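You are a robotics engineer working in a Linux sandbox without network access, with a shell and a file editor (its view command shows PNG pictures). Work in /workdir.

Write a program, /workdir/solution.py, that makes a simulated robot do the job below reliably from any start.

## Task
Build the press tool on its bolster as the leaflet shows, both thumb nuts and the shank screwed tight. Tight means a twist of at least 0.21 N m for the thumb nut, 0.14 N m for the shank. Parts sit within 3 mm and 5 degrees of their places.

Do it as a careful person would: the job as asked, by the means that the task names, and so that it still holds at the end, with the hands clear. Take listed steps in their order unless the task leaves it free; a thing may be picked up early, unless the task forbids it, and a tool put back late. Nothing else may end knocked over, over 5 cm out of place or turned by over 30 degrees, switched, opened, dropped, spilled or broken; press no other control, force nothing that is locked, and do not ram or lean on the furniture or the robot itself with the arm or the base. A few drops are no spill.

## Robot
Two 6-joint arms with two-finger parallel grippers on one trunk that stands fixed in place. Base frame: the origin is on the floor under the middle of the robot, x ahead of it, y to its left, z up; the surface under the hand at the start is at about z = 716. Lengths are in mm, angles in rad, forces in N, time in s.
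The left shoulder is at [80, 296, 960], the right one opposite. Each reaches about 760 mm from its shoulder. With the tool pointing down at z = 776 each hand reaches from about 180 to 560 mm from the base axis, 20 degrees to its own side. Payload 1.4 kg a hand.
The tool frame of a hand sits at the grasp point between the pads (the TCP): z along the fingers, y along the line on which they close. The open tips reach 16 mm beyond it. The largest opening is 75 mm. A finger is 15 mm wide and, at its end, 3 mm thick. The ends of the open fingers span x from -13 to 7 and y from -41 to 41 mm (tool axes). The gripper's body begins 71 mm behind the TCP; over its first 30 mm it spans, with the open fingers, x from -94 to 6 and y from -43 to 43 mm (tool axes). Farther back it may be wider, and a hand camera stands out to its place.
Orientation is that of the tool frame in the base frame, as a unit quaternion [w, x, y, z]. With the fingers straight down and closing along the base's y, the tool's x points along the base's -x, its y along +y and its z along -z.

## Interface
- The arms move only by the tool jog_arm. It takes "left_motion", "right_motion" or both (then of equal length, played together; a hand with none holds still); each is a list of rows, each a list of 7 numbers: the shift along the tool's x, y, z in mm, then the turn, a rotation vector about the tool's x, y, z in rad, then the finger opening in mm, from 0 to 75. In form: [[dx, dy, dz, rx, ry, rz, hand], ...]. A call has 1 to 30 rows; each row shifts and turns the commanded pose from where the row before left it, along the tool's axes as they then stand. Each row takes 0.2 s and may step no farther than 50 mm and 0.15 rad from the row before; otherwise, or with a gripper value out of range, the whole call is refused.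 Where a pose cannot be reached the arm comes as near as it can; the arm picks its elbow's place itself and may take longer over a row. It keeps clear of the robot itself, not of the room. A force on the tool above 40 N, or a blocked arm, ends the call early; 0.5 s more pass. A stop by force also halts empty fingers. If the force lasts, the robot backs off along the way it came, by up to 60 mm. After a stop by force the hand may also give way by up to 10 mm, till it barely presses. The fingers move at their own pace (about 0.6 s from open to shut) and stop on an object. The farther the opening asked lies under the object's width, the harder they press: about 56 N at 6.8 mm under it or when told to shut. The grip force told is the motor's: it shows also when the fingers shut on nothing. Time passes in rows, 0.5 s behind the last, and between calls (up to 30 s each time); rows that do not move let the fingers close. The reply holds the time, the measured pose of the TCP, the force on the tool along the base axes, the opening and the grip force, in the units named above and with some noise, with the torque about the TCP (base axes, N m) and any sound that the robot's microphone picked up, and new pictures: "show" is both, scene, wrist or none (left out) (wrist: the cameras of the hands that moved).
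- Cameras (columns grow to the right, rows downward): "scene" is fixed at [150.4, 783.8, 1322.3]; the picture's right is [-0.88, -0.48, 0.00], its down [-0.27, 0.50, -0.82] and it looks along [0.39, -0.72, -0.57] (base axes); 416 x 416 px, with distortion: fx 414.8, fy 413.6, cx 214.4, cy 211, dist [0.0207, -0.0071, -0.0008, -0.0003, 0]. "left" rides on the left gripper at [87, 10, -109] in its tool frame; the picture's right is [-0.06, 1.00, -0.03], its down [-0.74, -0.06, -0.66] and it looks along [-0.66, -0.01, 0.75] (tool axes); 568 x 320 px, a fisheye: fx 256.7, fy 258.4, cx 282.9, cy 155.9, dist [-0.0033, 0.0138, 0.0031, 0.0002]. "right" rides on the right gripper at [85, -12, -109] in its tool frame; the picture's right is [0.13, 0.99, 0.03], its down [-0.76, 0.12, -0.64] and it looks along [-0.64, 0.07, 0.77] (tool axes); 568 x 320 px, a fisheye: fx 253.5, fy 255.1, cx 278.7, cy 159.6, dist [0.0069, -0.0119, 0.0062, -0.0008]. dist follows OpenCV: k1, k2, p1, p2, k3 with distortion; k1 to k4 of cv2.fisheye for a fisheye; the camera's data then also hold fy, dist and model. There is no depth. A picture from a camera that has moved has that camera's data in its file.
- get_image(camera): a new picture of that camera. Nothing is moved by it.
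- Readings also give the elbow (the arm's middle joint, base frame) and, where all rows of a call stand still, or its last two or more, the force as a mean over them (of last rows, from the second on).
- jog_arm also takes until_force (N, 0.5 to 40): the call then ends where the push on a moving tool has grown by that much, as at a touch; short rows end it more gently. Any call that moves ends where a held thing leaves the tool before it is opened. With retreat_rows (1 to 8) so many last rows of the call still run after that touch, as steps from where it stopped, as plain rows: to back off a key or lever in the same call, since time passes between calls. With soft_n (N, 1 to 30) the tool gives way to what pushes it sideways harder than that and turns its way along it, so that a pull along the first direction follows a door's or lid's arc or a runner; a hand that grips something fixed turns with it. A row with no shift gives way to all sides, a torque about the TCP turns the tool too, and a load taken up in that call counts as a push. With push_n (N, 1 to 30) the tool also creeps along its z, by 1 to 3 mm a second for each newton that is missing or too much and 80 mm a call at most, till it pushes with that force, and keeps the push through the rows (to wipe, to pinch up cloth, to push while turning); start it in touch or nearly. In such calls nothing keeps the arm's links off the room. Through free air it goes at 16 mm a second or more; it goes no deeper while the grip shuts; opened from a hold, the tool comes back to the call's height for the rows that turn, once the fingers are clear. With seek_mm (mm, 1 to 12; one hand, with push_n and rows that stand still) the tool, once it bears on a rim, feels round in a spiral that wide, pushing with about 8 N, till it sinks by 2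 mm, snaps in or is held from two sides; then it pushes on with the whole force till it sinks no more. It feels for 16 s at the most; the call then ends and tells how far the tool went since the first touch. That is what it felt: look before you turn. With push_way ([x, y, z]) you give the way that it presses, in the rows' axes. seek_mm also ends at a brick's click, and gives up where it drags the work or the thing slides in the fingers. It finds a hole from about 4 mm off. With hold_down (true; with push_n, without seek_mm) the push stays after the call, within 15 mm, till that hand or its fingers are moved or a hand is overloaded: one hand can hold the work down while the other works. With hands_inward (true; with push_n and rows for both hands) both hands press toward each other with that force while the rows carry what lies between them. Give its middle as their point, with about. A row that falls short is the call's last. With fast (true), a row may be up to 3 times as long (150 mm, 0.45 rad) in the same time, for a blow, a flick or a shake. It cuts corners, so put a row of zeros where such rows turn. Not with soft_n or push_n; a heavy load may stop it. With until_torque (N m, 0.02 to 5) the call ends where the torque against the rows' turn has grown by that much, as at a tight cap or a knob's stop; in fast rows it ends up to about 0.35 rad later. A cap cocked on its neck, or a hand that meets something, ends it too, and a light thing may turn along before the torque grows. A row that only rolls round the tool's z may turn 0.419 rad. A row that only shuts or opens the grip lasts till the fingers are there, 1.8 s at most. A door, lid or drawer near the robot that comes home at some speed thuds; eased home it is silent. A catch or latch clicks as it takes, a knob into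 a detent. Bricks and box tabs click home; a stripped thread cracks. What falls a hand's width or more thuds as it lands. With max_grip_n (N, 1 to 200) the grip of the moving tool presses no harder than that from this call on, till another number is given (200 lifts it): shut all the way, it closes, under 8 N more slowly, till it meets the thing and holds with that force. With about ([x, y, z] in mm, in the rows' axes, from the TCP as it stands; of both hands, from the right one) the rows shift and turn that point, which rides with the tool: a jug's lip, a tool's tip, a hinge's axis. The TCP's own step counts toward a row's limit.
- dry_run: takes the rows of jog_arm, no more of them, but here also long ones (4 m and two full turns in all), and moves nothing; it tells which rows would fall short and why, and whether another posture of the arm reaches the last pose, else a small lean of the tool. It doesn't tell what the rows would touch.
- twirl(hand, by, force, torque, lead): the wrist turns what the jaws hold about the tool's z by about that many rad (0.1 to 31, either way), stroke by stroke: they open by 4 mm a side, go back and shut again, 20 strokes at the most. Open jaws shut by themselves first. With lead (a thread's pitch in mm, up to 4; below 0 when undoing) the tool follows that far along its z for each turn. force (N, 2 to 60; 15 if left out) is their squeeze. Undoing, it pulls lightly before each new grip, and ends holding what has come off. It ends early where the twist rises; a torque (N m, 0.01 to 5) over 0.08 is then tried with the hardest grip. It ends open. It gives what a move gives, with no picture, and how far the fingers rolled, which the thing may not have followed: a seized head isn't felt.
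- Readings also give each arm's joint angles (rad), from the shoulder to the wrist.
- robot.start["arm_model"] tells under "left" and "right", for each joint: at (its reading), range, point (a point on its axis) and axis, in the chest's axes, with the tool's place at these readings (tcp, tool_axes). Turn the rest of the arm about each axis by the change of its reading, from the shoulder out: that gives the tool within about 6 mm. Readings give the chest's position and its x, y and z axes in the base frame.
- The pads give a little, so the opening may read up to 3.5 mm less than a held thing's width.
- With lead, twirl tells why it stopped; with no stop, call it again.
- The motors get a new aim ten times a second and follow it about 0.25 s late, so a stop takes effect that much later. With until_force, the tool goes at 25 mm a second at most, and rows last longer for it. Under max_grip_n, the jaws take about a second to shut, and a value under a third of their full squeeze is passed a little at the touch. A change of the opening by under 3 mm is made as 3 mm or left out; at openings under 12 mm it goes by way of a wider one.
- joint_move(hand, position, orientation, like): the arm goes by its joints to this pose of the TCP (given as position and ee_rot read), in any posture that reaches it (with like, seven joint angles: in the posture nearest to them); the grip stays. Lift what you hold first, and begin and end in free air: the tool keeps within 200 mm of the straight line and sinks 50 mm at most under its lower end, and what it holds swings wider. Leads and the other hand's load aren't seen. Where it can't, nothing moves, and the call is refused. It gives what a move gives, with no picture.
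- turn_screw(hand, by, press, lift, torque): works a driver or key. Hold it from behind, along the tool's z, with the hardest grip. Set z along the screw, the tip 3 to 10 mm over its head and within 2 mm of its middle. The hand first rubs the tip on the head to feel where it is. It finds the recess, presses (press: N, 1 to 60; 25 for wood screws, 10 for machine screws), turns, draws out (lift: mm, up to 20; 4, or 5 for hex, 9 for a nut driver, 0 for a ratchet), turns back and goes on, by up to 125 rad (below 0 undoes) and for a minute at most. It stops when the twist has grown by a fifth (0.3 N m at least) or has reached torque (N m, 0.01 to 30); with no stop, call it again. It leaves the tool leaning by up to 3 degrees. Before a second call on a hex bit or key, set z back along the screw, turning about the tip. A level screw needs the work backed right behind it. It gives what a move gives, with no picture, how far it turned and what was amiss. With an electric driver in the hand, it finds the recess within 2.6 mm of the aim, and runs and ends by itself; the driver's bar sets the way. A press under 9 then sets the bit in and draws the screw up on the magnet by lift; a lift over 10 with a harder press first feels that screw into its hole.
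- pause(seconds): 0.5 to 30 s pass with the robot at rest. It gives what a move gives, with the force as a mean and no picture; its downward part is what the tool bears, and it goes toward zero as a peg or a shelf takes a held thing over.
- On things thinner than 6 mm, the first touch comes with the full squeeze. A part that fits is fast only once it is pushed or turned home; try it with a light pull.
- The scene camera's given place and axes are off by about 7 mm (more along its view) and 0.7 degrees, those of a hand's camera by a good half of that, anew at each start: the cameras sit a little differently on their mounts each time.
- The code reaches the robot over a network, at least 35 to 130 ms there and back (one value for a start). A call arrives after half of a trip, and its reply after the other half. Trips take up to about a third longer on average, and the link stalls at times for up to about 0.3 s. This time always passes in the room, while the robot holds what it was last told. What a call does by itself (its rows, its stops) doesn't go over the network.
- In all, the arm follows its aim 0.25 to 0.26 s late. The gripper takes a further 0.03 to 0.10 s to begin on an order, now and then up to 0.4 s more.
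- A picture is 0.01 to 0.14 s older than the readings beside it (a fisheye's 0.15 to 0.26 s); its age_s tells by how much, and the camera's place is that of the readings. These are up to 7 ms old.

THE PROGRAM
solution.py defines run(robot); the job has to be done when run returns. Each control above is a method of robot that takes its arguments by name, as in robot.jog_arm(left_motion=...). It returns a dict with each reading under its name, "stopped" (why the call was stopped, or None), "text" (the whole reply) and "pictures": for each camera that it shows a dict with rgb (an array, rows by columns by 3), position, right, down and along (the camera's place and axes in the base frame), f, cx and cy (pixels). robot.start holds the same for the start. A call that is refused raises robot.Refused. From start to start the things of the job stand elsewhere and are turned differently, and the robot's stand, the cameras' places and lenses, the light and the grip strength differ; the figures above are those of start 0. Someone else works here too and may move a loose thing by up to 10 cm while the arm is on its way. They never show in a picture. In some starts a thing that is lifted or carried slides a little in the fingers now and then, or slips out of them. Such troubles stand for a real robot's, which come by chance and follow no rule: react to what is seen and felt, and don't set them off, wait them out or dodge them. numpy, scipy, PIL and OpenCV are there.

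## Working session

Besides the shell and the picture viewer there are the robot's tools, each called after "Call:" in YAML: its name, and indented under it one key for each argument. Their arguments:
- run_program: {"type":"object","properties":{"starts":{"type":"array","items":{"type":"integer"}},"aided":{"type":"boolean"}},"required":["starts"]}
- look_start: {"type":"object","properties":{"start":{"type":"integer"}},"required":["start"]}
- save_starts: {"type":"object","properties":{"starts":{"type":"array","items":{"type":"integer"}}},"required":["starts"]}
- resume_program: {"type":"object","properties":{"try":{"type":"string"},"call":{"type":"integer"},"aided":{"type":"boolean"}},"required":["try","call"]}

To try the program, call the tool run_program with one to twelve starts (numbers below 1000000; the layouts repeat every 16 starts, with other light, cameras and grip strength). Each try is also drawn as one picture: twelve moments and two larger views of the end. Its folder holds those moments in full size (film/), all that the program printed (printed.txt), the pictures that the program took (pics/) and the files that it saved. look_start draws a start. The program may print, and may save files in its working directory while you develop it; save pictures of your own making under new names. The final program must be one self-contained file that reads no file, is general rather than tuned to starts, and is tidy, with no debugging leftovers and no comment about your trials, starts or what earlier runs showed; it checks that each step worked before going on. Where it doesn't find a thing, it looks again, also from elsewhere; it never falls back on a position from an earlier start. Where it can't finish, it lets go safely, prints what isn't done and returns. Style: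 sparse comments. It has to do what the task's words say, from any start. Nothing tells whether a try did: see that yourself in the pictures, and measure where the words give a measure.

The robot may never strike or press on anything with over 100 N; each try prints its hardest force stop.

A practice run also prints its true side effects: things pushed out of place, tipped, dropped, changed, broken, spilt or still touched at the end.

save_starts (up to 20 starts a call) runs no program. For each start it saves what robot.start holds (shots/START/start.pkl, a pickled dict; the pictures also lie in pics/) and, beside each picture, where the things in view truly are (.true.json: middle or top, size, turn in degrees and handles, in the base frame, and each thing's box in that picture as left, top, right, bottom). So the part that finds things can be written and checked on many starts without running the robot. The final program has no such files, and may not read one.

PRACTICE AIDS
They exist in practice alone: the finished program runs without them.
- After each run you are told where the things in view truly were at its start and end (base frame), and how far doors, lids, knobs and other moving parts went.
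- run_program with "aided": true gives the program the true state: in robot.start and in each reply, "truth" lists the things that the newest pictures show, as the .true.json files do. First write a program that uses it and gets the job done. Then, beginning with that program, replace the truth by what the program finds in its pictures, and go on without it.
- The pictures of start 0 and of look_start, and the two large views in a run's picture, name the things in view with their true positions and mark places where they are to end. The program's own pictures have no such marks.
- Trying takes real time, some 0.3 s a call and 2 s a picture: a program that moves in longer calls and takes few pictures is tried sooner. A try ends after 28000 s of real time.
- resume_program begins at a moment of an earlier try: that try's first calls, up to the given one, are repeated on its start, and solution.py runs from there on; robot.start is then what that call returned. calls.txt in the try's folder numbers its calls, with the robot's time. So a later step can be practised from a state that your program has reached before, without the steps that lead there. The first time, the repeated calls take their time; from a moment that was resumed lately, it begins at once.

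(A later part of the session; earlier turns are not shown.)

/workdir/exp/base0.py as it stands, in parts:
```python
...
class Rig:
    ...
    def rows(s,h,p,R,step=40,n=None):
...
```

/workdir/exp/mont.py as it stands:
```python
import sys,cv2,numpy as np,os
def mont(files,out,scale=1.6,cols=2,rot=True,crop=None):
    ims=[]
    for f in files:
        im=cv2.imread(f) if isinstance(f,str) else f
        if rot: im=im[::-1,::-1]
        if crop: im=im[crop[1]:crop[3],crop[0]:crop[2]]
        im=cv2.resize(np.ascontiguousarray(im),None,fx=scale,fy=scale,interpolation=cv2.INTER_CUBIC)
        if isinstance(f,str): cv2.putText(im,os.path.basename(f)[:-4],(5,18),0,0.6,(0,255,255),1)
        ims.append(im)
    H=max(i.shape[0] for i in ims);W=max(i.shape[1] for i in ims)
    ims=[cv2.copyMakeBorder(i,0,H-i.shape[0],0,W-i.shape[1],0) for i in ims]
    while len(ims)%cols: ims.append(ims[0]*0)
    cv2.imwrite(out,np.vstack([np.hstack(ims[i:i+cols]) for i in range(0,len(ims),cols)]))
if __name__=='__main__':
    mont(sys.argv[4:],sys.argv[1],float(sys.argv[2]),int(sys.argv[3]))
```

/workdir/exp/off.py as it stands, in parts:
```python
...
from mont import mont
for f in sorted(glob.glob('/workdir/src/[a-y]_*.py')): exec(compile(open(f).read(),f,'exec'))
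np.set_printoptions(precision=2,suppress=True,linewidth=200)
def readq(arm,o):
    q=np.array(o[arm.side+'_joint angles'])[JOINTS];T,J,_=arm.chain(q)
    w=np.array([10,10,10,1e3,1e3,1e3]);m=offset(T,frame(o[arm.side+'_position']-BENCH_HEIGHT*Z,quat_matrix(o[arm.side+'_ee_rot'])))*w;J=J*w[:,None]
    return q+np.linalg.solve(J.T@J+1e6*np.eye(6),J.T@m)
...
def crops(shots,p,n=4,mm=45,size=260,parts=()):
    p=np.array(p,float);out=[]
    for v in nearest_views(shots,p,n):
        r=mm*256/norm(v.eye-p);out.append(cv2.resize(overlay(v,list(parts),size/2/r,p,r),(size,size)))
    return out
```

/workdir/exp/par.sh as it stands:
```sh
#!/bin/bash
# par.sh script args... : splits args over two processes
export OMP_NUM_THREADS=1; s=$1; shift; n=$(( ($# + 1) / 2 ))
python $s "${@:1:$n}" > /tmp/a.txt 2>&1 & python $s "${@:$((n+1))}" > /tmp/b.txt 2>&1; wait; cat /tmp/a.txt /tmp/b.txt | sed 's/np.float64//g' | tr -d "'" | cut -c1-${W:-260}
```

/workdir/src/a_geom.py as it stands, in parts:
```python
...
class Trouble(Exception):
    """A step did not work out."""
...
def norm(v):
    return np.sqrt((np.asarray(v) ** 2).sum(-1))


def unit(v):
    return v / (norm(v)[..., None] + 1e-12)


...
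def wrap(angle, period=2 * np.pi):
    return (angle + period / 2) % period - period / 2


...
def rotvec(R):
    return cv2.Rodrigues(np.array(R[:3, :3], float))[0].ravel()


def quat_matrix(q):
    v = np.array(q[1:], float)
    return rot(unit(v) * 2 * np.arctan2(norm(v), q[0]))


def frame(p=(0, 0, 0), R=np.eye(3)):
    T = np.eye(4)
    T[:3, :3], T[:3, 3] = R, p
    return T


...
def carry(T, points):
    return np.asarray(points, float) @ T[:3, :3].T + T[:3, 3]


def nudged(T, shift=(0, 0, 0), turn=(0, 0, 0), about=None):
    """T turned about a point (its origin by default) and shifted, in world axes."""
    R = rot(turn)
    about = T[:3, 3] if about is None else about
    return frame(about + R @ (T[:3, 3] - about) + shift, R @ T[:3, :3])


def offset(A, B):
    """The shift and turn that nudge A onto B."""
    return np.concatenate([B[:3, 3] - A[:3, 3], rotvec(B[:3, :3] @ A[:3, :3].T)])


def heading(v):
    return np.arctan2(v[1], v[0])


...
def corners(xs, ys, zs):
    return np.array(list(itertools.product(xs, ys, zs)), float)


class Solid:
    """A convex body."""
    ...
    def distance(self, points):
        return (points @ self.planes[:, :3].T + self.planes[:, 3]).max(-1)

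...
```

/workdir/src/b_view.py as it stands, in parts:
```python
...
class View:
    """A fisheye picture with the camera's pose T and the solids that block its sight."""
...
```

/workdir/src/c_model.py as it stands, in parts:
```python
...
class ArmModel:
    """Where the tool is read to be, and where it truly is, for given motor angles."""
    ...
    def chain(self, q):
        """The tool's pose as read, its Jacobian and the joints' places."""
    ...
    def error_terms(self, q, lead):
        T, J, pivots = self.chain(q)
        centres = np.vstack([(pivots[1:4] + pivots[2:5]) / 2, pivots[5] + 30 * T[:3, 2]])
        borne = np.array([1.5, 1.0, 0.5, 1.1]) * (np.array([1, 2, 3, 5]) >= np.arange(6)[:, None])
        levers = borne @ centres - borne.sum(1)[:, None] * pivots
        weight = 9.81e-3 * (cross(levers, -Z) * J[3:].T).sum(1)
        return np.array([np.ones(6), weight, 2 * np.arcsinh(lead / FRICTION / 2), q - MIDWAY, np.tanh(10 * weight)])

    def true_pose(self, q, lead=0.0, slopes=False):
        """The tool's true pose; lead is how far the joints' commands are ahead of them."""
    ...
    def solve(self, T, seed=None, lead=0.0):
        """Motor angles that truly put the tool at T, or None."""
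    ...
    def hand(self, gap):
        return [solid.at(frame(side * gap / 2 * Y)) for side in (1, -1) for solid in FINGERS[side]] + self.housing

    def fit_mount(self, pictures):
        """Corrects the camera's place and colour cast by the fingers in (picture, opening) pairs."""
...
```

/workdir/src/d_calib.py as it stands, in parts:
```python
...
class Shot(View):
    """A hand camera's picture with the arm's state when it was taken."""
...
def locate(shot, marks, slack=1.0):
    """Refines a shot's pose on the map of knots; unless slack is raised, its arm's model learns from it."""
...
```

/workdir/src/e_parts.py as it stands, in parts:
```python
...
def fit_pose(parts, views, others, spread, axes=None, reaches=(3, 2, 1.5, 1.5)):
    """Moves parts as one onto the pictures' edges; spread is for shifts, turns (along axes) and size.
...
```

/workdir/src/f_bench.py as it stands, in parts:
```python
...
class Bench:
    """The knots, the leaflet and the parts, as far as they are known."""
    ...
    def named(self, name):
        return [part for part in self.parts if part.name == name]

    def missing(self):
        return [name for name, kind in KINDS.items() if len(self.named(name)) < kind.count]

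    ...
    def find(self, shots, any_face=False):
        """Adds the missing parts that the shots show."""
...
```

View /tmp/m.png

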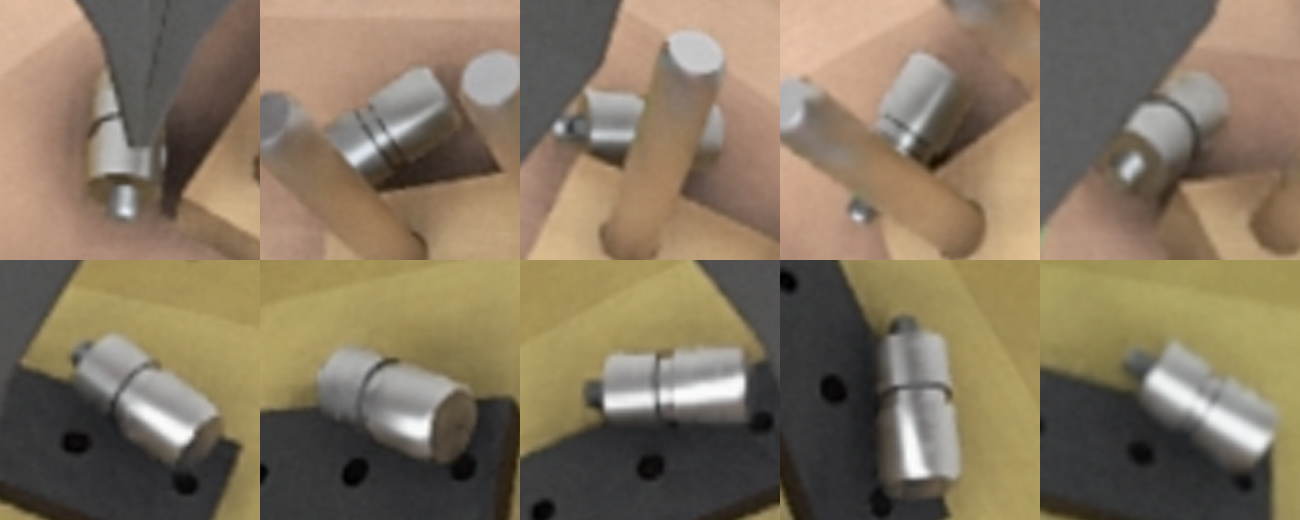

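```bash
cd /workdir
cd exp; export OMP_NUM_THREADS=1; cat > t12.py <<'E'
from off import *
np.set_printoptions(precision=1)
D=[]
for s in range(12):
  log=pickle.load(open(f'/workdir/runs/006_start{s}/log.pkl','rb'));st=log[0][2]
  for hi,h in enumerate(('left','right')):
    arm=ArmModel(h,st);q0=arm.zero
    for n,k,o in log:
        if n=='jog_arm' and h+'_motion' in k:
            q=readq(arm,o);w=arm.error_terms(q,0*q)[1];rows=np.array(k[h+'_motion']);m=(abs(rows[:,:6]).sum(1)>0).sum()
            D.append(np.r_[2*s+hi,m,q-q0,(o['qc'][h]-q)*1e3,w,q]);q0=q
D=np.array(D)
for j in range(6):
    k=abs(D[:,2+j])>0.06;d=np.sign(D[k,2+j]);w=D[k,14+j];y=D[k,8+j];v=D[k,2+j]/D[k,1]/.2;a=D[k,0].astype(int)
    A=np.c_[d*0+1,w,d,d*abs(w),v];c=np.linalg.lstsq(A,y,rcond=1e-3)[0];r=y-A@c
    B=np.c_[A,np.eye(24)[a],np.eye(24)[a]*d[:,None]];c2=np.linalg.lstsq(B[:,5:],r,rcond=None)[0]
    print(j,k.sum(),'w',w.mean().round(1),w.std().round(1),'coef',c.round(2).tolist(),'res',r.std().round(1),'perarm bias/F sd',c2[:24].std().round(1),c2[24:].std().round(1),'res',(r-B[:,5:]@c2).std().round(1))
E
python t12.py
```

```text
0 300 w 0.0 0.0 coef [-1.15, -0.0, 4.87, 0.0, -7.03] res 2.9 perarm bias/F sd 0.9 1.2 res 2.5
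1 217 w 9.8 2.1 coef [-3.81, -0.03, 8.51, 1.66, -1.94] res 4.3 perarm bias/F sd 0.9 1.7 res 3.8
2 224 w 4.9 0.4 coef [-17.32, 2.98, 7.49, 1.76, -7.26] res 7.6 perarm bias/F sd 1.9 2.7 res 6.8
3 181 w -0.1 0.3 coef [2.32, 2.09, 12.21, 2.82, 0.4] res 4.8 perarm bias/F sd 1.5 2.4 res 4.0
4 133 w 0.0 0.1 coef [0.04, -47.78, 12.47, -12.22, -5.73] res 2.7 perarm bias/F sd 0.9 2.0 res 1.6
5 323 w 0.0 0.0 coef [-1.4, -0.0, 12.81, 0.0, 8.31] res 5.2 perarm bias/F sd 0.8 1.5 res 4.9
```

```bash
cd /workdir && cat > src/g_arm.py <<'E'
# ---------------------------------------------------------------- moving an arm

STIFFNESS = np.array([80, 80, 80, 10, 10, 10]) * 1e3  # N mm / rad
ROW_SHIFT, ROW_TURN = 40.0, 0.13


def tool_axes(yaw, tilt=0.0, side=0.0):
    """Fingers down with the camera opposite yaw; tilt leans the fingertips toward yaw."""
    return rot(yaw * Z) @ rot(-tilt * Y) @ rot(side * X) @ np.diag([-1.0, 1, -1])


class Arm(ArmModel):
    """Drives an arm by its joints, commanding each ahead of its goal by its friction and load."""

    def __init__(self, robot, side):
        super().__init__(side, robot.start)
        self.robot, self.sign = robot, 1 if side == "left" else -1
        self.command = self.zero.copy()
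        self.trail = np.zeros((2, 6))
        self.load = 0.0
        self.read(robot.start)
        self.opening = self.gap

    def read(self, reply):
        q = np.array(reply[self.side + "_joint angles"])[JOINTS]
        told = frame(reply[self.side + "_position"] - BENCH_HEIGHT * Z, quat_matrix(reply[self.side + "_ee_rot"]))
        T, J, _ = self.chain(q)
        scale = np.array([10, 10, 10, 1e3, 1e3, 1e3])
        J = J * scale[:, None]
        self.q = q + np.linalg.solve(J.T @ J + 1e6 * np.eye(6), J.T @ (offset(T, told) * scale))
        self.gap = reply[self.side + "_finger_gap"]

    @property
    def pose(self):
        return self.true_pose(self.q, self.command - self.q)

    def send(self, commands, rest=0, **options):
        rows, before = [], self.chain(self.command)[0]
        for command in commands:
            command = command.clip(self.limits[0] + 0.01, self.limits[1] - 0.01)
            command[2] = max(command[2], 0.36)
            step = offset(before, self.chain(command)[0])
            count = int(max(norm(step[:3]) / ROW_SHIFT, norm(step[3:]) / ROW_TURN))
            while True:
                count += 1
                poses = [self.chain(q)[0] for q in np.linspace(self.command, command, count + 1)]
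                steps = np.array([[*D[:3, 3], *rotvec(D)] for D in (inv(a) @ b for a, b in zip(poses, poses[1:]))])
                if norm(steps[:, :3]).max() < 49 and norm(steps[:, 3:]).max() < 0.148:
                    break
            rows, before, self.command = rows + steps.tolist(), poses[-1], command
        rows = [step + [float(self.opening)] for step in rows + [[0.0] * 6] * rest]
        for k in range(0, len(rows), 30):
            reply = self.robot.jog_arm(**{self.side + "_motion": rows[k:k + 30]}, **options)
            self.read(reply)
            if reply["stopped"]:
                self.resync()
                raise Trouble(f"the {self.side} arm was stopped: {reply['stopped']}")

    def resync(self):
        self.command = self.q.copy()

    def lead(self, q, way, force=(0, 0, 0), torque=(0, 0, 0)):
        """How far ahead to command joints that go this way (-1 to 1) while the tool exerts force and torque."""
        weight = abs(self.error_terms(q, 0 * q)[1])
        friction = np.array([5, 8.5, 7.5, 13, 12.5, 13]) * 1e-3 + 1.7e-3 * weight
        friction = friction + np.where(way > 0, self.trail[0], self.trail[1])
        return friction * way + self.chain(q)[1].T @ np.append(force + self.load * Z, torque) / STIFFNESS

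    def commands(self, path, start=None):
        path = [self.q if start is None else start, *path]
        return [b + self.lead(b, np.tanh((b - a) / 0.003)) for a, b in zip(path, path[1:])]

    def follow(self, path, rest=0):
        self.send(self.commands(path), rest)

    def line(self, A, B, step):
        """Joint angles along the straight way from pose A to pose B."""
        move, path = offset(A, B), [self.q]
        for t in np.linspace(0, 1, int(max(norm(move[:3]), 150 * norm(move[3:])) / step) + 2)[1:]:
            q = self.solve(nudged(A, t * move[:3], t * move[3:]), path[-1])
            path += [] if q is None else [q]
        return path[1:]

    def reach(self, T, within=(1, 1, 1), point=(0, 0, 0), tries=6):
        """Brings the tool to T, judged at a point in it. Stuck joints take a run-up."""
        for attempt in range(tries + 1):
            miss = carry(T, point) - carry(self.pose, point)
            note("reach", attempt, miss, offset(self.pose, T)[3:] * 1e3)
            if attempt == tries or (norm(miss / within) < 1 and norm(offset(self.pose, T)[3:]) < 0.012 * max(within)):
                return norm(miss)
            goal = self.solve(T, self.q, self.lead(self.q, np.zeros(6)))
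            if goal is None:
                raise Trouble(f"the {self.side} arm cannot reach")
            need = goal - self.q
            way = np.sign(need) * (abs(need) * [450, 500, 450, 240, 200, 100] > 0.45 * min(within))
            short = abs(way) * (abs(need) < 0.012)
            run_up = self.q - short * way * (0.014 - abs(need))
            end = np.where(way, goal, self.q)
            commands = [run_up + self.lead(run_up, -way * short)] * 2 * int(short.any())
            self.send(commands + [end + self.lead(end, way)] * 3 + [end + self.lead(end, 0 * way)])
            self.trail += np.array([way > 0, way < 0]) * (0.6 * way * (end - self.q)).clip(-0.006, 0.006)
            note("  need", need * 1e3, "left", (end - self.q) * 1e3, way.astype(int))

    def grip(self, opening, force=200):
        self.opening = min(opening, 75)
        self.send([], 1 if force == 200 else 4, max_grip_n=force)

    def picture(self):
        return self.robot.get_image(camera=self.side)["pictures"][self.side]

    def shoot(self, picture=None):
        return Shot(picture or self.picture(), self, self.q, self.command - self.q, self.gap)


E
cat > src/h_plan.py <<'E'
# ---------------------------------------------------------------- planning

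PAD = np.array([-1.5, 0, TIP - 7])
TRUNK = Solid(corners((-200, 125), (-380, 380), (-100, 400)))
TILTS = np.radians([0, 10, -10, 20, -20, 28, -30, 35, -38, 41, 46, 51])


def clearance(bench, arm, T, gap, skip=(), held=None):
    """How far the hand at T, and a part held in it, stay from the parts on the bench, the leaflet and the trunk.

    The fingers may go down to the bench; the rest of the hand counts as wider than it is.
    """
    near = [p for p in bench.parts if p not in skip and norm(p.centre - T[:3, 3]) < 330]
    points = carry(inv(T), np.vstack([p.skin for p in near] + [-1e3 * Z]))
    room = np.inf
    for k, solid in enumerate(arm.hand(gap) + arm.camera):
        spare = 0 if k in (0, 3) else 4
        close = points[norm(points - solid.centre) < solid.radius + 30]
        outer = carry(T, solid.points)
        room = min(room, solid.distance(close).min(initial=30) - spare, outer[:, 2].min() - spare if spare else 30,
                   bench.leaflet.distance(outer).min() - 3, TRUNK.distance(outer).min())
    if held is not None:
        room = min(room, bench.leaflet.distance(held.skin).min(),
                   *(min(held.distance(p.skin).min(), p.distance(held.skin).min())
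                     for p in near if norm(p.centre - held.centre) < 230))
    return room


def grasps(part):
    """(tool pose, tilt from upright) for the ways to take a part as it lies."""
    shape, T = part.shape, part.T
    bottom, top = (shape.rounds[0, 3:] if shape.round else shape.blocks[0, 2:])
    depth = min(0.42 * (top - bottom), 12)
    spot = carry(T, (top - depth if T[2, 2] > -0.8 else bottom + depth) * Z)
    if shape.round and abs(T[2, 2]) > 0.8:
        yaws = np.arange(24) * np.pi / 12
    else:
        yaws = heading(T[:3, 2 if shape.round else 0]) + np.array([0, np.pi])
    floor = part.solids[0].points[:, 2].min() + 1.3
    for tilt, yaw in itertools.product(TILTS, yaws):
        R = tool_axes(yaw, tilt)
        pose = frame(spot - R @ PAD, R)
        yield nudged(pose, max(0, floor - carry(pose, FINGER[0])[:, 2].min()) * Z), tilt


def posture(arm, T, rise):
    """Joint angles for T and how awkward they are, if the tool can also rise from there; else None."""
    wrist = carry(T, [-44, 0, -235]) - arm.base - arm.pivots[1, 2] * Z
    if norm(wrist) > 555 or abs(wrap(heading(-T[:3, 0]) - heading(wrist))) > 2.5:
        return None
    q = arm.solve(T)
    leeway = arm.leeway(q)
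    leeway = leeway > 0.06 and min(leeway, arm.leeway(arm.solve(nudged(T, rise * Z), q)))
    return (q, 3 * max(0, 0.3 - leeway) + 0.05 * abs(q[5])) if leeway > 0.06 else None


def raised(arm, q, height):
    T = arm.true_pose(q)
    inward = unit((arm.base - T[:3, 3]) * [1, 1, 0])
    for back in (0, 10, 25, 45, 70, 100):
        up = arm.solve(nudged(T, max(0, height - T[2, 3]) * Z + back * inward), q)
        if up is not None and up[2] > 0.45:
            return up.clip(arm.limits[0] + 0.04, arm.limits[1] - 0.04)
    return q


def route(bench, arm, goal, part=None, grip=None):
    """The lowest free way to the goal's joint angles: up, across and down."""
    level = max(arm.pose[2, 3], arm.true_pose(goal)[2, 3])
    best = -np.inf, None
    for rise in (0, 25, 50, 80, 110, 150, 190):
        ends = raised(arm, arm.q, level + rise), raised(arm, goal, level + rise)
        room = np.inf
        for q in np.linspace(*ends, int(abs((ends[1] - ends[0]) * [25, 15, 15, 10, 10, 7]).max()) + 2):
            T = arm.true_pose(q)
            held = part and part.at(T @ grip)
            lowest = min(carry(T, TIP * Z)[2], held.skin[:, 2].min() if held else np.inf)
            room = min(room, lowest, clearance(bench, arm, T, arm.gap, [part], held))
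            if room < best[0]:
                break
        else:
            best = room, ends
        if room > 18:
            break
    note("route", rise, best[0])
    if best[0] < 4:
        raise Trouble("there is no free way")
    return [best[1][0], best[1][0], best[1][1], best[1][1], goal] if rise or abs(arm.pose[2, 3] - arm.true_pose(goal)[2, 3]) > 20 else [goal]


E
cat > src/z_dev.py <<'E'
# ---------------------------------------------------------------- development only
import pickle, sys, types, io, base64, zlib, time, traceback
np.set_printoptions(precision=1, suppress=True, linewidth=200)
DEV = types.SimpleNamespace(calls=0, time=0.0, log=None, replies=[], pics=0)


def note(*a):
    if DEV.log is None:
        DEV.log = open('log.txt', 'w')
    print(f'[{DEV.calls} {DEV.time:.0f}]', *(f'{x:.2f}' if isinstance(x, (float, np.floating)) else x for x in a), file=DEV.log, flush=True)


class Spy:
    def __init__(self, robot):
        self._r, self.start, self.Refused = robot, robot.start, robot.Refused

    def __getattr__(self, name):
        def call(**k):
            DEV.calls += 1
            o = getattr(self._r, name)(**k)
            DEV.time = o.get('time', DEV.time)
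            DEV.last = o if 'left_position' in o else DEV.last
            DEV.replies.append((DEV.calls, name, k, {a: b for a, b in o.items() if a != 'pictures'}))
            odd = [l for l in o['text'].splitlines() if not l.startswith(('time:', 'left_', 'right_', 'chest', 'left joints allow', 'right joints allow'))]
            if name != 'get_image' and (odd or o.get('stopped')):
                note('!!', name, o.get('stopped'), odd)
            return o
        return call


class Dumper(pickle.Pickler):
    def persistent_id(self, obj):
        if isinstance(obj, Spy):
            return 'robot'
        if isinstance(obj, type) and globals().get(obj.__name__) is obj and obj.__module__ == Solid.__module__:
            return obj.__name__

    def reducer_override(self, obj):
        if isinstance(obj, View):
            d = {k: v for k, v in obj.__dict__.items() if k not in ('open_pixels', 'colours', 'grain', 'rgb')}
            white = obj.arm.white if hasattr(obj, 'arm') else 1
            d['_png'] = cv2.imencode('.png', (obj.rgb * white).round().clip(0, 255).astype(np.uint8))[1].tobytes(), white
            return object.__new__, (type(obj),), d
        return NotImplemented


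def _view_state(self, d):
    png, white = d.pop('_png', (None, None))
    self.__dict__.update(d)
    if png is not None:
        self.rgb = (cv2.imdecode(np.frombuffer(png, np.uint8), 1) / white).astype(np.float32)


View.__setstate__ = _view_state


def dump(name, obj):
    with open(f'{DEV.calls:04d}_{name.replace(" ", "_")}.pkl', 'wb') as f:
        Dumper(f, 4).dump(obj)


def undump(data, robot=None):
    u = pickle.Unpickler(io.BytesIO(data))
    u.persistent_load = lambda k: robot if k == 'robot' else globals()[k]
    return u.load()


def felt(arm):
    return np.array(DEV.last[arm.side + '_ft_force']), np.array(DEV.last[arm.side + '_torque']) * 1e3


final_run = globals().get('run')


def run(robot):
    robot, t = Spy(robot), time.time()
    DEV.last = robot.start
    try:
        (globals().get('experiment') or final_run)(robot)
    except Exception:
        note(traceback.format_exc())
        raise
    finally:
        note('END wall', time.time() - t)
        pickle.dump(DEV.replies, open('replies.pkl', 'wb'))
E
cat > build.py <<'E'
"""build.py [final | experiment.py [state.pkl]]"""
import sys, glob, re, base64, zlib
text = ''.join(open(f).read() for f in sorted(glob.glob('/workdir/src/[a-y]_*.py')))
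if sys.argv[1:] == ['final']:
    text = re.sub(r'(?m)^ *(note|dump)\(.*\n', '', text).rstrip() + '\n'
else:
    text += '\n\n' + open('/workdir/src/z_dev.py').read()
    if len(sys.argv) > 2:
        text += f"\nSTATE = zlib.decompress(base64.b64decode({base64.b64encode(zlib.compress(open(sys.argv[2], 'rb').read()))!r}))\n"
    if len(sys.argv) > 1:
        text += '\n' + open(sys.argv[1]).read()
compile(text, 'solution.py', 'exec')
open('/workdir/solution.py', 'w').write(text)
print(len(text.splitlines()), 'lines', len(text), 'bytes')
E
cat > exp/e1.py <<'E'
SURVEY=[(250,420,165,.3,-.5,0),(260,230,165,-.2,-.5,.15),(270,40,155,-.1,-.45,-.1),(390,0,155,-1.4,-.05,.1),(470,70,155,.4,0,-.1),(400,170,180,-.4,-.2,0),(390,330,155,.9,-.2,.2),(270,560,160,1.0,-.3,0),(380,480,165,0,-.2,-.1),(480,540,165,.7,.1,0),(510,400,155,-.7,-.05,0),(520,220,155,.1,.1,.1),(470,50,160,-.5,.15,0),(380,120,160,.8,0,0)]
def park(arm): arm.follow([arm.solve(frame([200,arm.sign*500,230],tool_axes(arm.sign*.9)))])
def survey(robot):
    arms=[Arm(robot,s) for s in('left','right')];shots=[]
    park(arms[1])
    for arm in arms:
        sg=arm.sign;raw=[];fing=[]
        for n,(x,y,z,a,t,s) in enumerate(SURVEY):
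            arm.opening=0
            q=arm.solve(frame([x,sg*y,z],tool_axes(sg*a,t,sg*s)))
            if arm.leeway(q)<.03: note('bad',n,q);continue
            arm.follow([q],2);p=arm.picture();raw.append((p,arm,arm.q,arm.command-arm.q,0))
            if n in(1,5):
                fing.append((p,0))
                for gap in(75,35): arm.grip(gap);fing.append((arm.picture(),arm.gap))
        note('mount',arm.fit_mount(fing));shots+=[Shot(*r) for r in raw]
        park(arm)
    bench=Bench(shots);bench.find(shots);note(bench.size,bench.missing())
    dump('survey',(arms,bench,shots))
    return arms,bench
def look(bench,arm,tag):
    shot=arm.shoot();n=locate(shot,bench.marks);note('look',tag,n,shot.wobble*[1,1,1,1e3,1e3,1e3]);return shot
def experiment(robot):
    arms,bench=survey(robot);s=bench.size
    dump('state',(arms,bench))
    B=bench.named('bolster')[0]
    for name,x in(('dowel',DOWEL_X),('dowel',-DOWEL_X),('pillar',PILLAR_X)):
        part=[p for p in bench.named(name) if p not in bench.built][0];goal=B.T@frame([x*s,0,3*s]);opts=[]
        for arm in arms:
            for tilt0 in TILTS:
                A=[];C=[]
                for P,L,rise in((part,A,30),(part.at(goal),C,30)):
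                    for T,tilt in grasps(P):
                        if tilt==tilt0 and (po:=posture(arm,T,rise)):
                            c=clearance(bench,arm,T,part.shape.width+16,[part])
                            if c>3: L.append((po[1]+max(0,12-c)/10,T))
                if A and C:
                    a,c=min(A,key=lambda e:e[0]),min(C,key=lambda e:e[0]);opts.append((a[0]+c[0]+abs(tilt0),arm,a[1],c[1],tilt0))
        cost,arm,Ta,Tc,tilt=min(opts,key=lambda e:e[0]);note('PLAN',name,arm.side,cost,tilt)
        arm.opening=part.shape.width+18
        arm.follow(route(bench,arm,arm.solve(nudged(Ta,28*Z))),1)
        shot=look(bench,arm,'hover');T0=part.T
        x_,_,share=fit_pose([part],[shot],bench.parts,[1,1,0,0,0,0]);note('fit',x_,share);Ta=part.T@inv(T0)@Ta
        dump('hover',(shot,bench.parts,part))
        arm.reach(nudged(Ta,24*Z),(2.5,2.5,4));arm.follow(arm.line(nudged(Ta,24*Z),Ta,7));arm.reach(Ta,(1,1,1.5))
        arm.grip(0);note('gap',arm.gap,DEV.last[arm.side+'_finger_force'],offset(Ta,arm.pose))
        shot=look(bench,arm,'grip');x_,_,share=fit_pose([part],[shot],bench.parts,[1,1,0,.01,.01,0],frame(carry(shot.tool,PAD)));note('fit',x_*[1,1,1,1e3,1e3,1e3,1],share)
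        dump('grip',(shot,bench.parts,part))
        grip=inv(shot.tool)@part.T;note('grip y',carry(grip,[[0,0,0],[0,0,part.shape.height]])[:,1])
        arm.load=1.3 if name=='pillar' else .3
        arm.follow(arm.line(arm.pose,nudged(arm.pose,35*Z),6))
        spin=heading(Tc[:3,1])-heading((goal@inv(grip))[:3,1]);goal=nudged(goal,turn=spin*Z)
        mouth=nudged(goal,18.1*s*Z)
        arm.follow(route(bench,arm,arm.solve(nudged(mouth,14*Z)@inv(grip)),part,grip))
        arm.reach(nudged(mouth,6*Z)@inv(grip),(1.5,1.5,2),grip[:3,3])
        shot=look(bench,arm,'over');part.put(shot.tool@grip)
        x_,_,share=fit_pose([part],[shot],bench.parts,[.4,.4,.4,.015,.01,0],shot.tool@frame(PAD));note('inhand',x_*[1,1,1,1e3,1e3,1e3,1],share)
        grip=inv(shot.tool)@part.T;note('grip y',carry(grip,[[0,0,0],[0,0,part.shape.height]])[:,1])
        T0=B.T;x_,_,share=fit_pose([B],[shot],bench.parts,[1,1,0,0,0,.005]);note('bolster',x_*[1,1,1,1e3,1e3,1e3,1],share);mouth=B.T@inv(T0)@mouth
        dump('over',(shot,bench.parts,part));dump('state',(arms,bench,arm,part,grip,mouth))
        aim=np.zeros(3);at=lambda z:nudged(mouth,aim+z*Z)@inv(grip);rel=lambda:offset(mouth,arm.pose@grip)*[1,1,1,1e3,1e3,1e3]
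        for k in range(12):
            arm.reach(at(4),(.8,.8,1.5),grip[:3,3],3)
            arm.follow(arm.line(at(4),at(-5),2.5),1);r=rel();note('PECK',k,aim,r,felt(arm)[0])
            if r[2]<-2.2: break
            aim=(aim-.7*r[:3]+np.random.randn(3)*.3)*[1,1,0]
        aim=r[:3]*[1,1,0]
        arm.follow(arm.line(at(r[2]),at(-18),2.5),1);note('DOWN',rel(),felt(arm)[0])
        for F in(3,6,10,15,20):
            q=arm.q;arm.send([q+arm.lead(q,0*q,-F*Z)],2);note('PUSH',F,rel(),felt(arm)[0],(arm.command-arm.q)*1e3)
        arm.load=0;arm.send([arm.q]);arm.grip(part.shape.width+10);note('open',rel())
        part.put(nudged(mouth,rel()[2]*Z));bench.built.append(part)
        arm.follow(arm.line(arm.pose,nudged(arm.pose,35*Z),8),1)
        shot=look(bench,arm,'after');dump('after',(shot,bench.parts,part))
    note('JM',(arm.command-arm.q)*1e3)
    o=robot.dry_run(**{arm.side+'_motion':[[0,0,-900,0,0,0,30]]})
    for k in range(4):
        T=arm.chain(arm.q)[0];p=T[:3,3]+[(-1)**k*10,0,720+10];note('goal',p)
        o=robot.joint_move(hand=arm.side,position=p.tolist(),orientation=DEV.last[arm.side+'_ee_rot']);arm.read(o);note(o[arm.side+'_position'],felt(arm))
E
sed -i "s#glob.glob('/workdir/src/\[a-y\]_\*.py')#glob.glob('/workdir/src/[a-z]_*.py')#" exp/off.py; python build.py exp/e1.py
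```

```text
1287 lines 63971 bytes
```

Call:
run_program:
  starts: [3,7,13,14]

```text
start 3: the program crashed; ended at 0 s after 1 calls; force stops 0; side effects: none; picture: runs/007_start3/film.png
truly, at the start (base frame, mm): guide pillar middle [536.0, 274.0, 778.0], turned -174.0 degrees; long dowel middle [524.0, 174.0, 757.0], turned 16.0 degrees; brass spacer middle [308.0, -96.0, 730.0], turned 166.0 degrees; pillar spring middle [383.0, 283.0, 747.0], turned 174.0 degrees; bronze guide bush middle [298.0, -10.0, 737.0], turned -71.0 degrees; guide pillar middle [530.0, 224.0, 778.0], turned -147.0 degrees; long dowel middle [518.0, 124.0, 757.0], turned 137.0 degrees; brass spacer middle [482.0, 405.0, 730.0], turned -101.0 degrees; pillar spring middle [534.0, 340.0, 747.0], turned -39.0 degrees; bronze guide bush middle [348.0, 77.0, 737.0], turned -23.0 degrees; die plate middle [336.0, -216.0, 732.0], turned 169.0 degrees; stripper plate middle [452.0, -166.0, 730.0], turned 6.0 degrees; punch plate middle [443.0, -381.0, 749.0], turned -168.0 degrees; thin punch middle [549.0, -5.0, 749.0], turned -165.0 degrees; thick punch middle [342.0, 407.0, 749.0], turned 112.0 degrees; thin punch middle [602.0, 76.0, 749.0], turned 38.0 degrees
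truly, at the end (base frame, mm): guide pillar middle [536.0, 274.0, 778.0], turned -174.0 degrees; long dowel middle [524.0, 174.0, 757.0], turned 16.0 degrees; brass spacer middle [308.0, -96.0, 730.0], turned 166.0 degrees; pillar spring middle [383.0, 283.0, 747.0], turned 174.0 degrees; bronze guide bush middle [298.0, -10.0, 737.0], turned -71.0 degrees; guide pillar middle [530.0, 224.0, 778.0], turned -147.0 degrees; long dowel middle [518.0, 124.0, 757.0], turned 137.0 degrees; brass spacer middle [482.0, 405.0, 730.0], turned -101.0 degrees; pillar spring middle [534.0, 340.0, 747.0], turned -39.0 degrees; bronze guide bush middle [348.0, 77.0, 737.0], turned -23.0 degrees; die plate middle [336.0, -216.0, 732.0], turned 169.0 degrees; stripper plate middle [452.0, -166.0, 730.0], turned 6.0 degrees; punch plate middle [443.0, -381.0, 749.0], turned -168.0 degrees; thin punch middle [549.0, -5.0, 749.0], turned -165.0 degrees; thick punch middle [342.0, 407.0, 749.0], turned 112.0 degrees; thin punch middle [602.0, 76.0, 749.0], turned 38.0 degrees
Traceback (most recent call last):
  File "solution.py", line 1201, in run
    (globals().get('experiment') or final_run)(robot)
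    ~~~~~~~~~~~~~~~~~~~~~~~~~~~~~~~~~~~~~~~~~~^^^^^^^
  File "solution.py", line 1232, in experiment
    arms,bench=survey(robot);s=bench.size
               ~~~~~~^^^^^^^
  File "solution.py", line 1213, in survey
    park(arms[1])
    ~~~~^^^^^^^^^
  File "solution.py", line 1210, in park
    def park(arm): arm.follow([arm.solve(frame([200,arm.sign*500,230],tool_axes(arm.sign*.9)))])
                   ~~~~~~~~~~^^^^^^^^^^^^^^^^^^^^^^^^^^^^^^^^^^^^^^^^^^^^^^^^^^^^^^^^^^^^^^^^^^^
  File "solution.py", line 990, in follow
    self.send(self.commands(path), rest)
    ~~~~~~~~~^^^^^^^^^^^^^^^^^^^^^^^^^^^
  File "solution.py", line 969, in send
    reply = self.robot.jog_arm(**{self.side + "_motion": rows[k:k + 30]}, **options)
  File "solution.py", line 1142, in call
    o = getattr(self._r, name)(**k)
Refused: 75.1 is not a number from 0 to 75

start 7: the program ran to its end; ended at 385 s after 228 calls; force stops 0; side effects: none; picture: runs/007_start7/film.png
truly, at the start (base frame, mm): guide pillar middle [501.0, 272.0, 778.0], turned 118.0 degrees; long dowel middle [532.0, 174.0, 758.0], turned 23.0 degrees; brass spacer middle [298.0, 199.0, 730.0], turned 60.0 degrees; pillar spring middle [518.0, 370.0, 747.0], turned 20.0 degrees; bronze guide bush middle [571.0, 270.0, 737.0], turned -85.0 degrees; guide pillar middle [516.0, 223.0, 778.0], turned 12.0 degrees; long dowel middle [547.0, 125.0, 758.0], turned -173.0 degrees; brass spacer middle [367.0, 202.0, 730.0], turned -78.0 degrees; pillar spring middle [311.0, 76.0, 747.0], turned 14.0 degrees; bronze guide bush middle [283.0, -73.0, 737.0], turned 103.0 degrees; die plate middle [577.0, -410.0, 732.0], turned 155.0 degrees; stripper plate middle [366.0, -178.0, 730.0], turned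 -69.0 degrees; punch plate middle [548.0, -97.0, 749.0], turned 105.0 degrees; thin punch middle [299.0, 392.0, 749.0], turned 13.0 degrees; thick punch middle [321.0, -84.0, 749.0], turned 36.0 degrees; thin punch middle [505.0, 14.0, 749.0], turned 154.0 degrees
truly, at the end (base frame, mm): brass spacer middle [298.0, 199.0, 730.0], turned 60.0 degrees; guide pillar middle [376.0, 49.0, 733.0], turned -62.0 degrees; long dowel middle [438.0, -15.0, 759.0], turned -40.0 degrees; brass spacer middle [367.0, 202.0, 730.0], turned -78.0 degrees; pillar spring middle [311.0, 76.0, 747.0], turned 14.0 degrees; bronze guide bush middle [283.0, -73.0, 737.0], turned 103.0 degrees; die plate middle [577.0, -410.0, 732.0], turned 155.0 degrees; stripper plate middle [366.0, -178.0, 730.0], turned -69.0 degrees; punch plate middle [548.0, -97.0, 749.0], turned 105.0 degrees; thick punch middle [321.0, -84.0, 749.0], turned 36.0 degrees; thin punch middle [505.0, 14.0, 749.0], turned 154.0 degrees; head plate middle [439.0, -334.0, 731.0], turned 117.0 degrees; thumb nut middle [271.0, 5.0, 733.0], turned 174.0 degrees; thumb nut middle [470.0, -189.0, 733.0], turned -143.0 degrees; shank middle [404.0, 104.0, 737.0], turned -67.0 degrees; bolster middle [441.0, -52.0, 736.0], turned -86.0 degrees

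start 13: the program crashed; ended at 0 s after 1 calls; force stops 0; side effects: none; picture: runs/007_start13/film.png
truly, at the start (base frame, mm): guide pillar middle [517.0, 265.0, 777.0], turned 30.0 degrees; long dowel middle [516.0, 163.0, 757.0], turned -60.0 degrees; brass spacer middle [515.0, 400.0, 729.0], turned -10.0 degrees; pillar spring middle [365.0, 188.0, 746.0], turned 94.0 degrees; bronze guide bush middle [323.0, 12.0, 736.0], turned -129.0 degrees; guide pillar middle [516.0, 214.0, 777.0], turned 147.0 degrees; long dowel middle [516.0, 112.0, 757.0], turned 117.0 degrees; brass spacer middle [442.0, 58.0, 729.0], turned 160.0 degrees; pillar spring middle [531.0, 53.0, 746.0], turned -81.0 degrees; bronze guide bush middle [312.0, 266.0, 736.0], turned -30.0 degrees; die plate middle [632.0, -258.0, 731.0], turned -101.0 degrees; stripper plate middle [427.0, -279.0, 729.0], turned -77.0 degrees; punch plate middle [520.0, -269.0, 748.0], turned 100.0 degrees; thin punch middle [574.0, -107.0, 748.0], turned -147.0 degrees; thick punch middle [343.0, 346.0, 748.0], turned -36.0 degrees; thin punch middle [395.0, 156.0, 748.0], turned -149.0 degrees
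truly, at the end (base frame, mm): guide pillar middle [517.0, 265.0, 777.0], turned 30.0 degrees; long dowel middle [516.0, 163.0, 757.0], turned -60.0 degrees; brass spacer middle [515.0, 400.0, 729.0], turned -10.0 degrees; pillar spring middle [365.0, 188.0, 746.0], turned 94.0 degrees; bronze guide bush middle [323.0, 12.0, 736.0], turned -129.0 degrees; guide pillar middle [516.0, 214.0, 777.0], turned 147.0 degrees; long dowel middle [516.0, 112.0, 757.0], turned 117.0 degrees; brass spacer middle [442.0, 58.0, 729.0], turned 160.0 degrees; pillar spring middle [531.0, 53.0, 746.0], turned -81.0 degrees; bronze guide bush middle [312.0, 266.0, 736.0], turned -30.0 degrees; die plate middle [632.0, -258.0, 731.0], turned -101.0 degrees; stripper plate middle [427.0, -279.0, 729.0], turned -77.0 degrees; punch plate middle [520.0, -269.0, 748.0], turned 100.0 degrees; thin punch middle [574.0, -107.0, 748.0], turned -147.0 degrees; thick punch middle [343.0, 346.0, 748.0], turned -36.0 degrees; thin punch middle [395.0, 156.0, 748.0], turned -149.0 degrees
Traceback (most recent call last):
  File "solution.py", line 1201, in run
    (globals().get('experiment') or final_run)(robot)
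    ~~~~~~~~~~~~~~~~~~~~~~~~~~~~~~~~~~~~~~~~~~^^^^^^^
  File "solution.py", line 1232, in experiment
    arms,bench=survey(robot);s=bench.size
               ~~~~~~^^^^^^^
  File "solution.py", line 1213, in survey
    park(arms[1])
    ~~~~^^^^^^^^^
  File "solution.py", line 1210, in park
    def park(arm): arm.follow([arm.solve(frame([200,arm.sign*500,230],tool_axes(arm.sign*.9)))])
                   ~~~~~~~~~~^^^^^^^^^^^^^^^^^^^^^^^^^^^^^^^^^^^^^^^^^^^^^^^^^^^^^^^^^^^^^^^^^^^
  File "solution.py", line 990, in follow
    self.send(self.commands(path), rest)
    ~~~~~~~~~^^^^^^^^^^^^^^^^^^^^^^^^^^^
  File "solution.py", line 969, in send
    reply = self.robot.jog_arm(**{self.side + "_motion": rows[k:k + 30]}, **options)
  File "solution.py", line 1142, in call
    o = getattr(self._r, name)(**k)
Refused: 75.1 is not a number from 0 to 75

start 14: the program crashed; ended at 0 s after 1 calls; force stops 0; side effects: none; picture: runs/007_start14/film.png
truly, at the start (base frame, mm): guide pillar middle [493.0, 224.0, 771.0], turned -176.0 degrees; long dowel middle [475.0, 124.0, 750.0], turned -8.0 degrees; brass spacer middle [227.0, 262.0, 723.0], turned -73.0 degrees; pillar spring middle [309.0, -82.0, 740.0], turned -100.0 degrees; bronze guide bush middle [374.0, 166.0, 730.0], turned -71.0 degrees; guide pillar middle [484.0, 174.0, 771.0], turned -118.0 degrees; long dowel middle [466.0, 74.0, 750.0], turned 155.0 degrees; brass spacer middle [511.0, 362.0, 723.0], turned 22.0 degrees; pillar spring middle [566.0, 261.0, 740.0], turned 141.0 degrees; bronze guide bush middle [342.0, 266.0, 730.0], turned 168.0 degrees; die plate middle [577.0, -356.0, 725.0], turned 43.0 degrees; stripper plate middle [539.0, 4.0, 723.0], turned -47.0 degrees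; punch plate middle [441.0, -320.0, 742.0], turned -109.0 degrees; thin punch middle [321.0, 97.0, 742.0], turned 48.0 degrees; thick punch middle [321.0, 16.0, 742.0], turned 118.0 degrees; thin punch middle [580.0, 135.0, 742.0], turned 2.0 degrees
truly, at the end (base frame, mm): guide pillar middle [493.0, 224.0, 771.0], turned -176.0 degrees; long dowel middle [475.0, 124.0, 750.0], turned -8.0 degrees; brass spacer middle [227.0, 262.0, 723.0], turned -73.0 degrees; pillar spring middle [309.0, -82.0, 740.0], turned -100.0 degrees; bronze guide bush middle [374.0, 166.0, 730.0], turned -71.0 degrees; guide pillar middle [484.0, 174.0, 771.0], turned -118.0 degrees; long dowel middle [466.0, 74.0, 750.0], turned 155.0 degrees; brass spacer middle [511.0, 362.0, 723.0], turned 22.0 degrees; pillar spring middle [566.0, 261.0, 740.0], turned 141.0 degrees; bronze guide bush middle [342.0, 266.0, 730.0], turned 168.0 degrees; die plate middle [577.0, -356.0, 725.0], turned 43.0 degrees; stripper plate middle [539.0, 4.0, 723.0], turned -47.0 degrees; punch plate middle [441.0, -320.0, 742.0], turned -109.0 degrees; thin punch middle [321.0, 97.0, 742.0], turned 48.0 degrees; thick punch middle [321.0, 16.0, 742.0], turned 118.0 degrees; thin punch middle [580.0, 135.0, 742.0], turned 2.0 degrees
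Traceback (most recent call last):
  File "solution.py", line 1201, in run
    (globals().get('experiment') or final_run)(robot)
    ~~~~~~~~~~~~~~~~~~~~~~~~~~~~~~~~~~~~~~~~~~^^^^^^^
  File "solution.py", line 1232, in experiment
    arms,bench=survey(robot);s=bench.size
               ~~~~~~^^^^^^^
  File "solution.py", line 1213, in survey
    park(arms[1])
    ~~~~^^^^^^^^^
  File "solution.py", line 1210, in park
    def park(arm): arm.follow([arm.solve(frame([200,arm.sign*500,230],tool_axes(arm.sign*.9)))])
                   ~~~~~~~~~~^^^^^^^^^^^^^^^^^^^^^^^^^^^^^^^^^^^^^^^^^^^^^^^^^^^^^^^^^^^^^^^^^^^
  File "solution.py", line 990, in follow
    self.send(self.commands(path), rest)
    ~~~~~~~~~^^^^^^^^^^^^^^^^^^^^^^^^^^^
  File "solution.py", line 969, in send
    reply = self.robot.jog_arm(**{self.side + "_motion": rows[k:k + 30]}, **options)
  File "solution.py", line 1142, in call
    o = getattr(self._r, name)(**k)
Refused: 75.1 is not a number from 0 to 75
```

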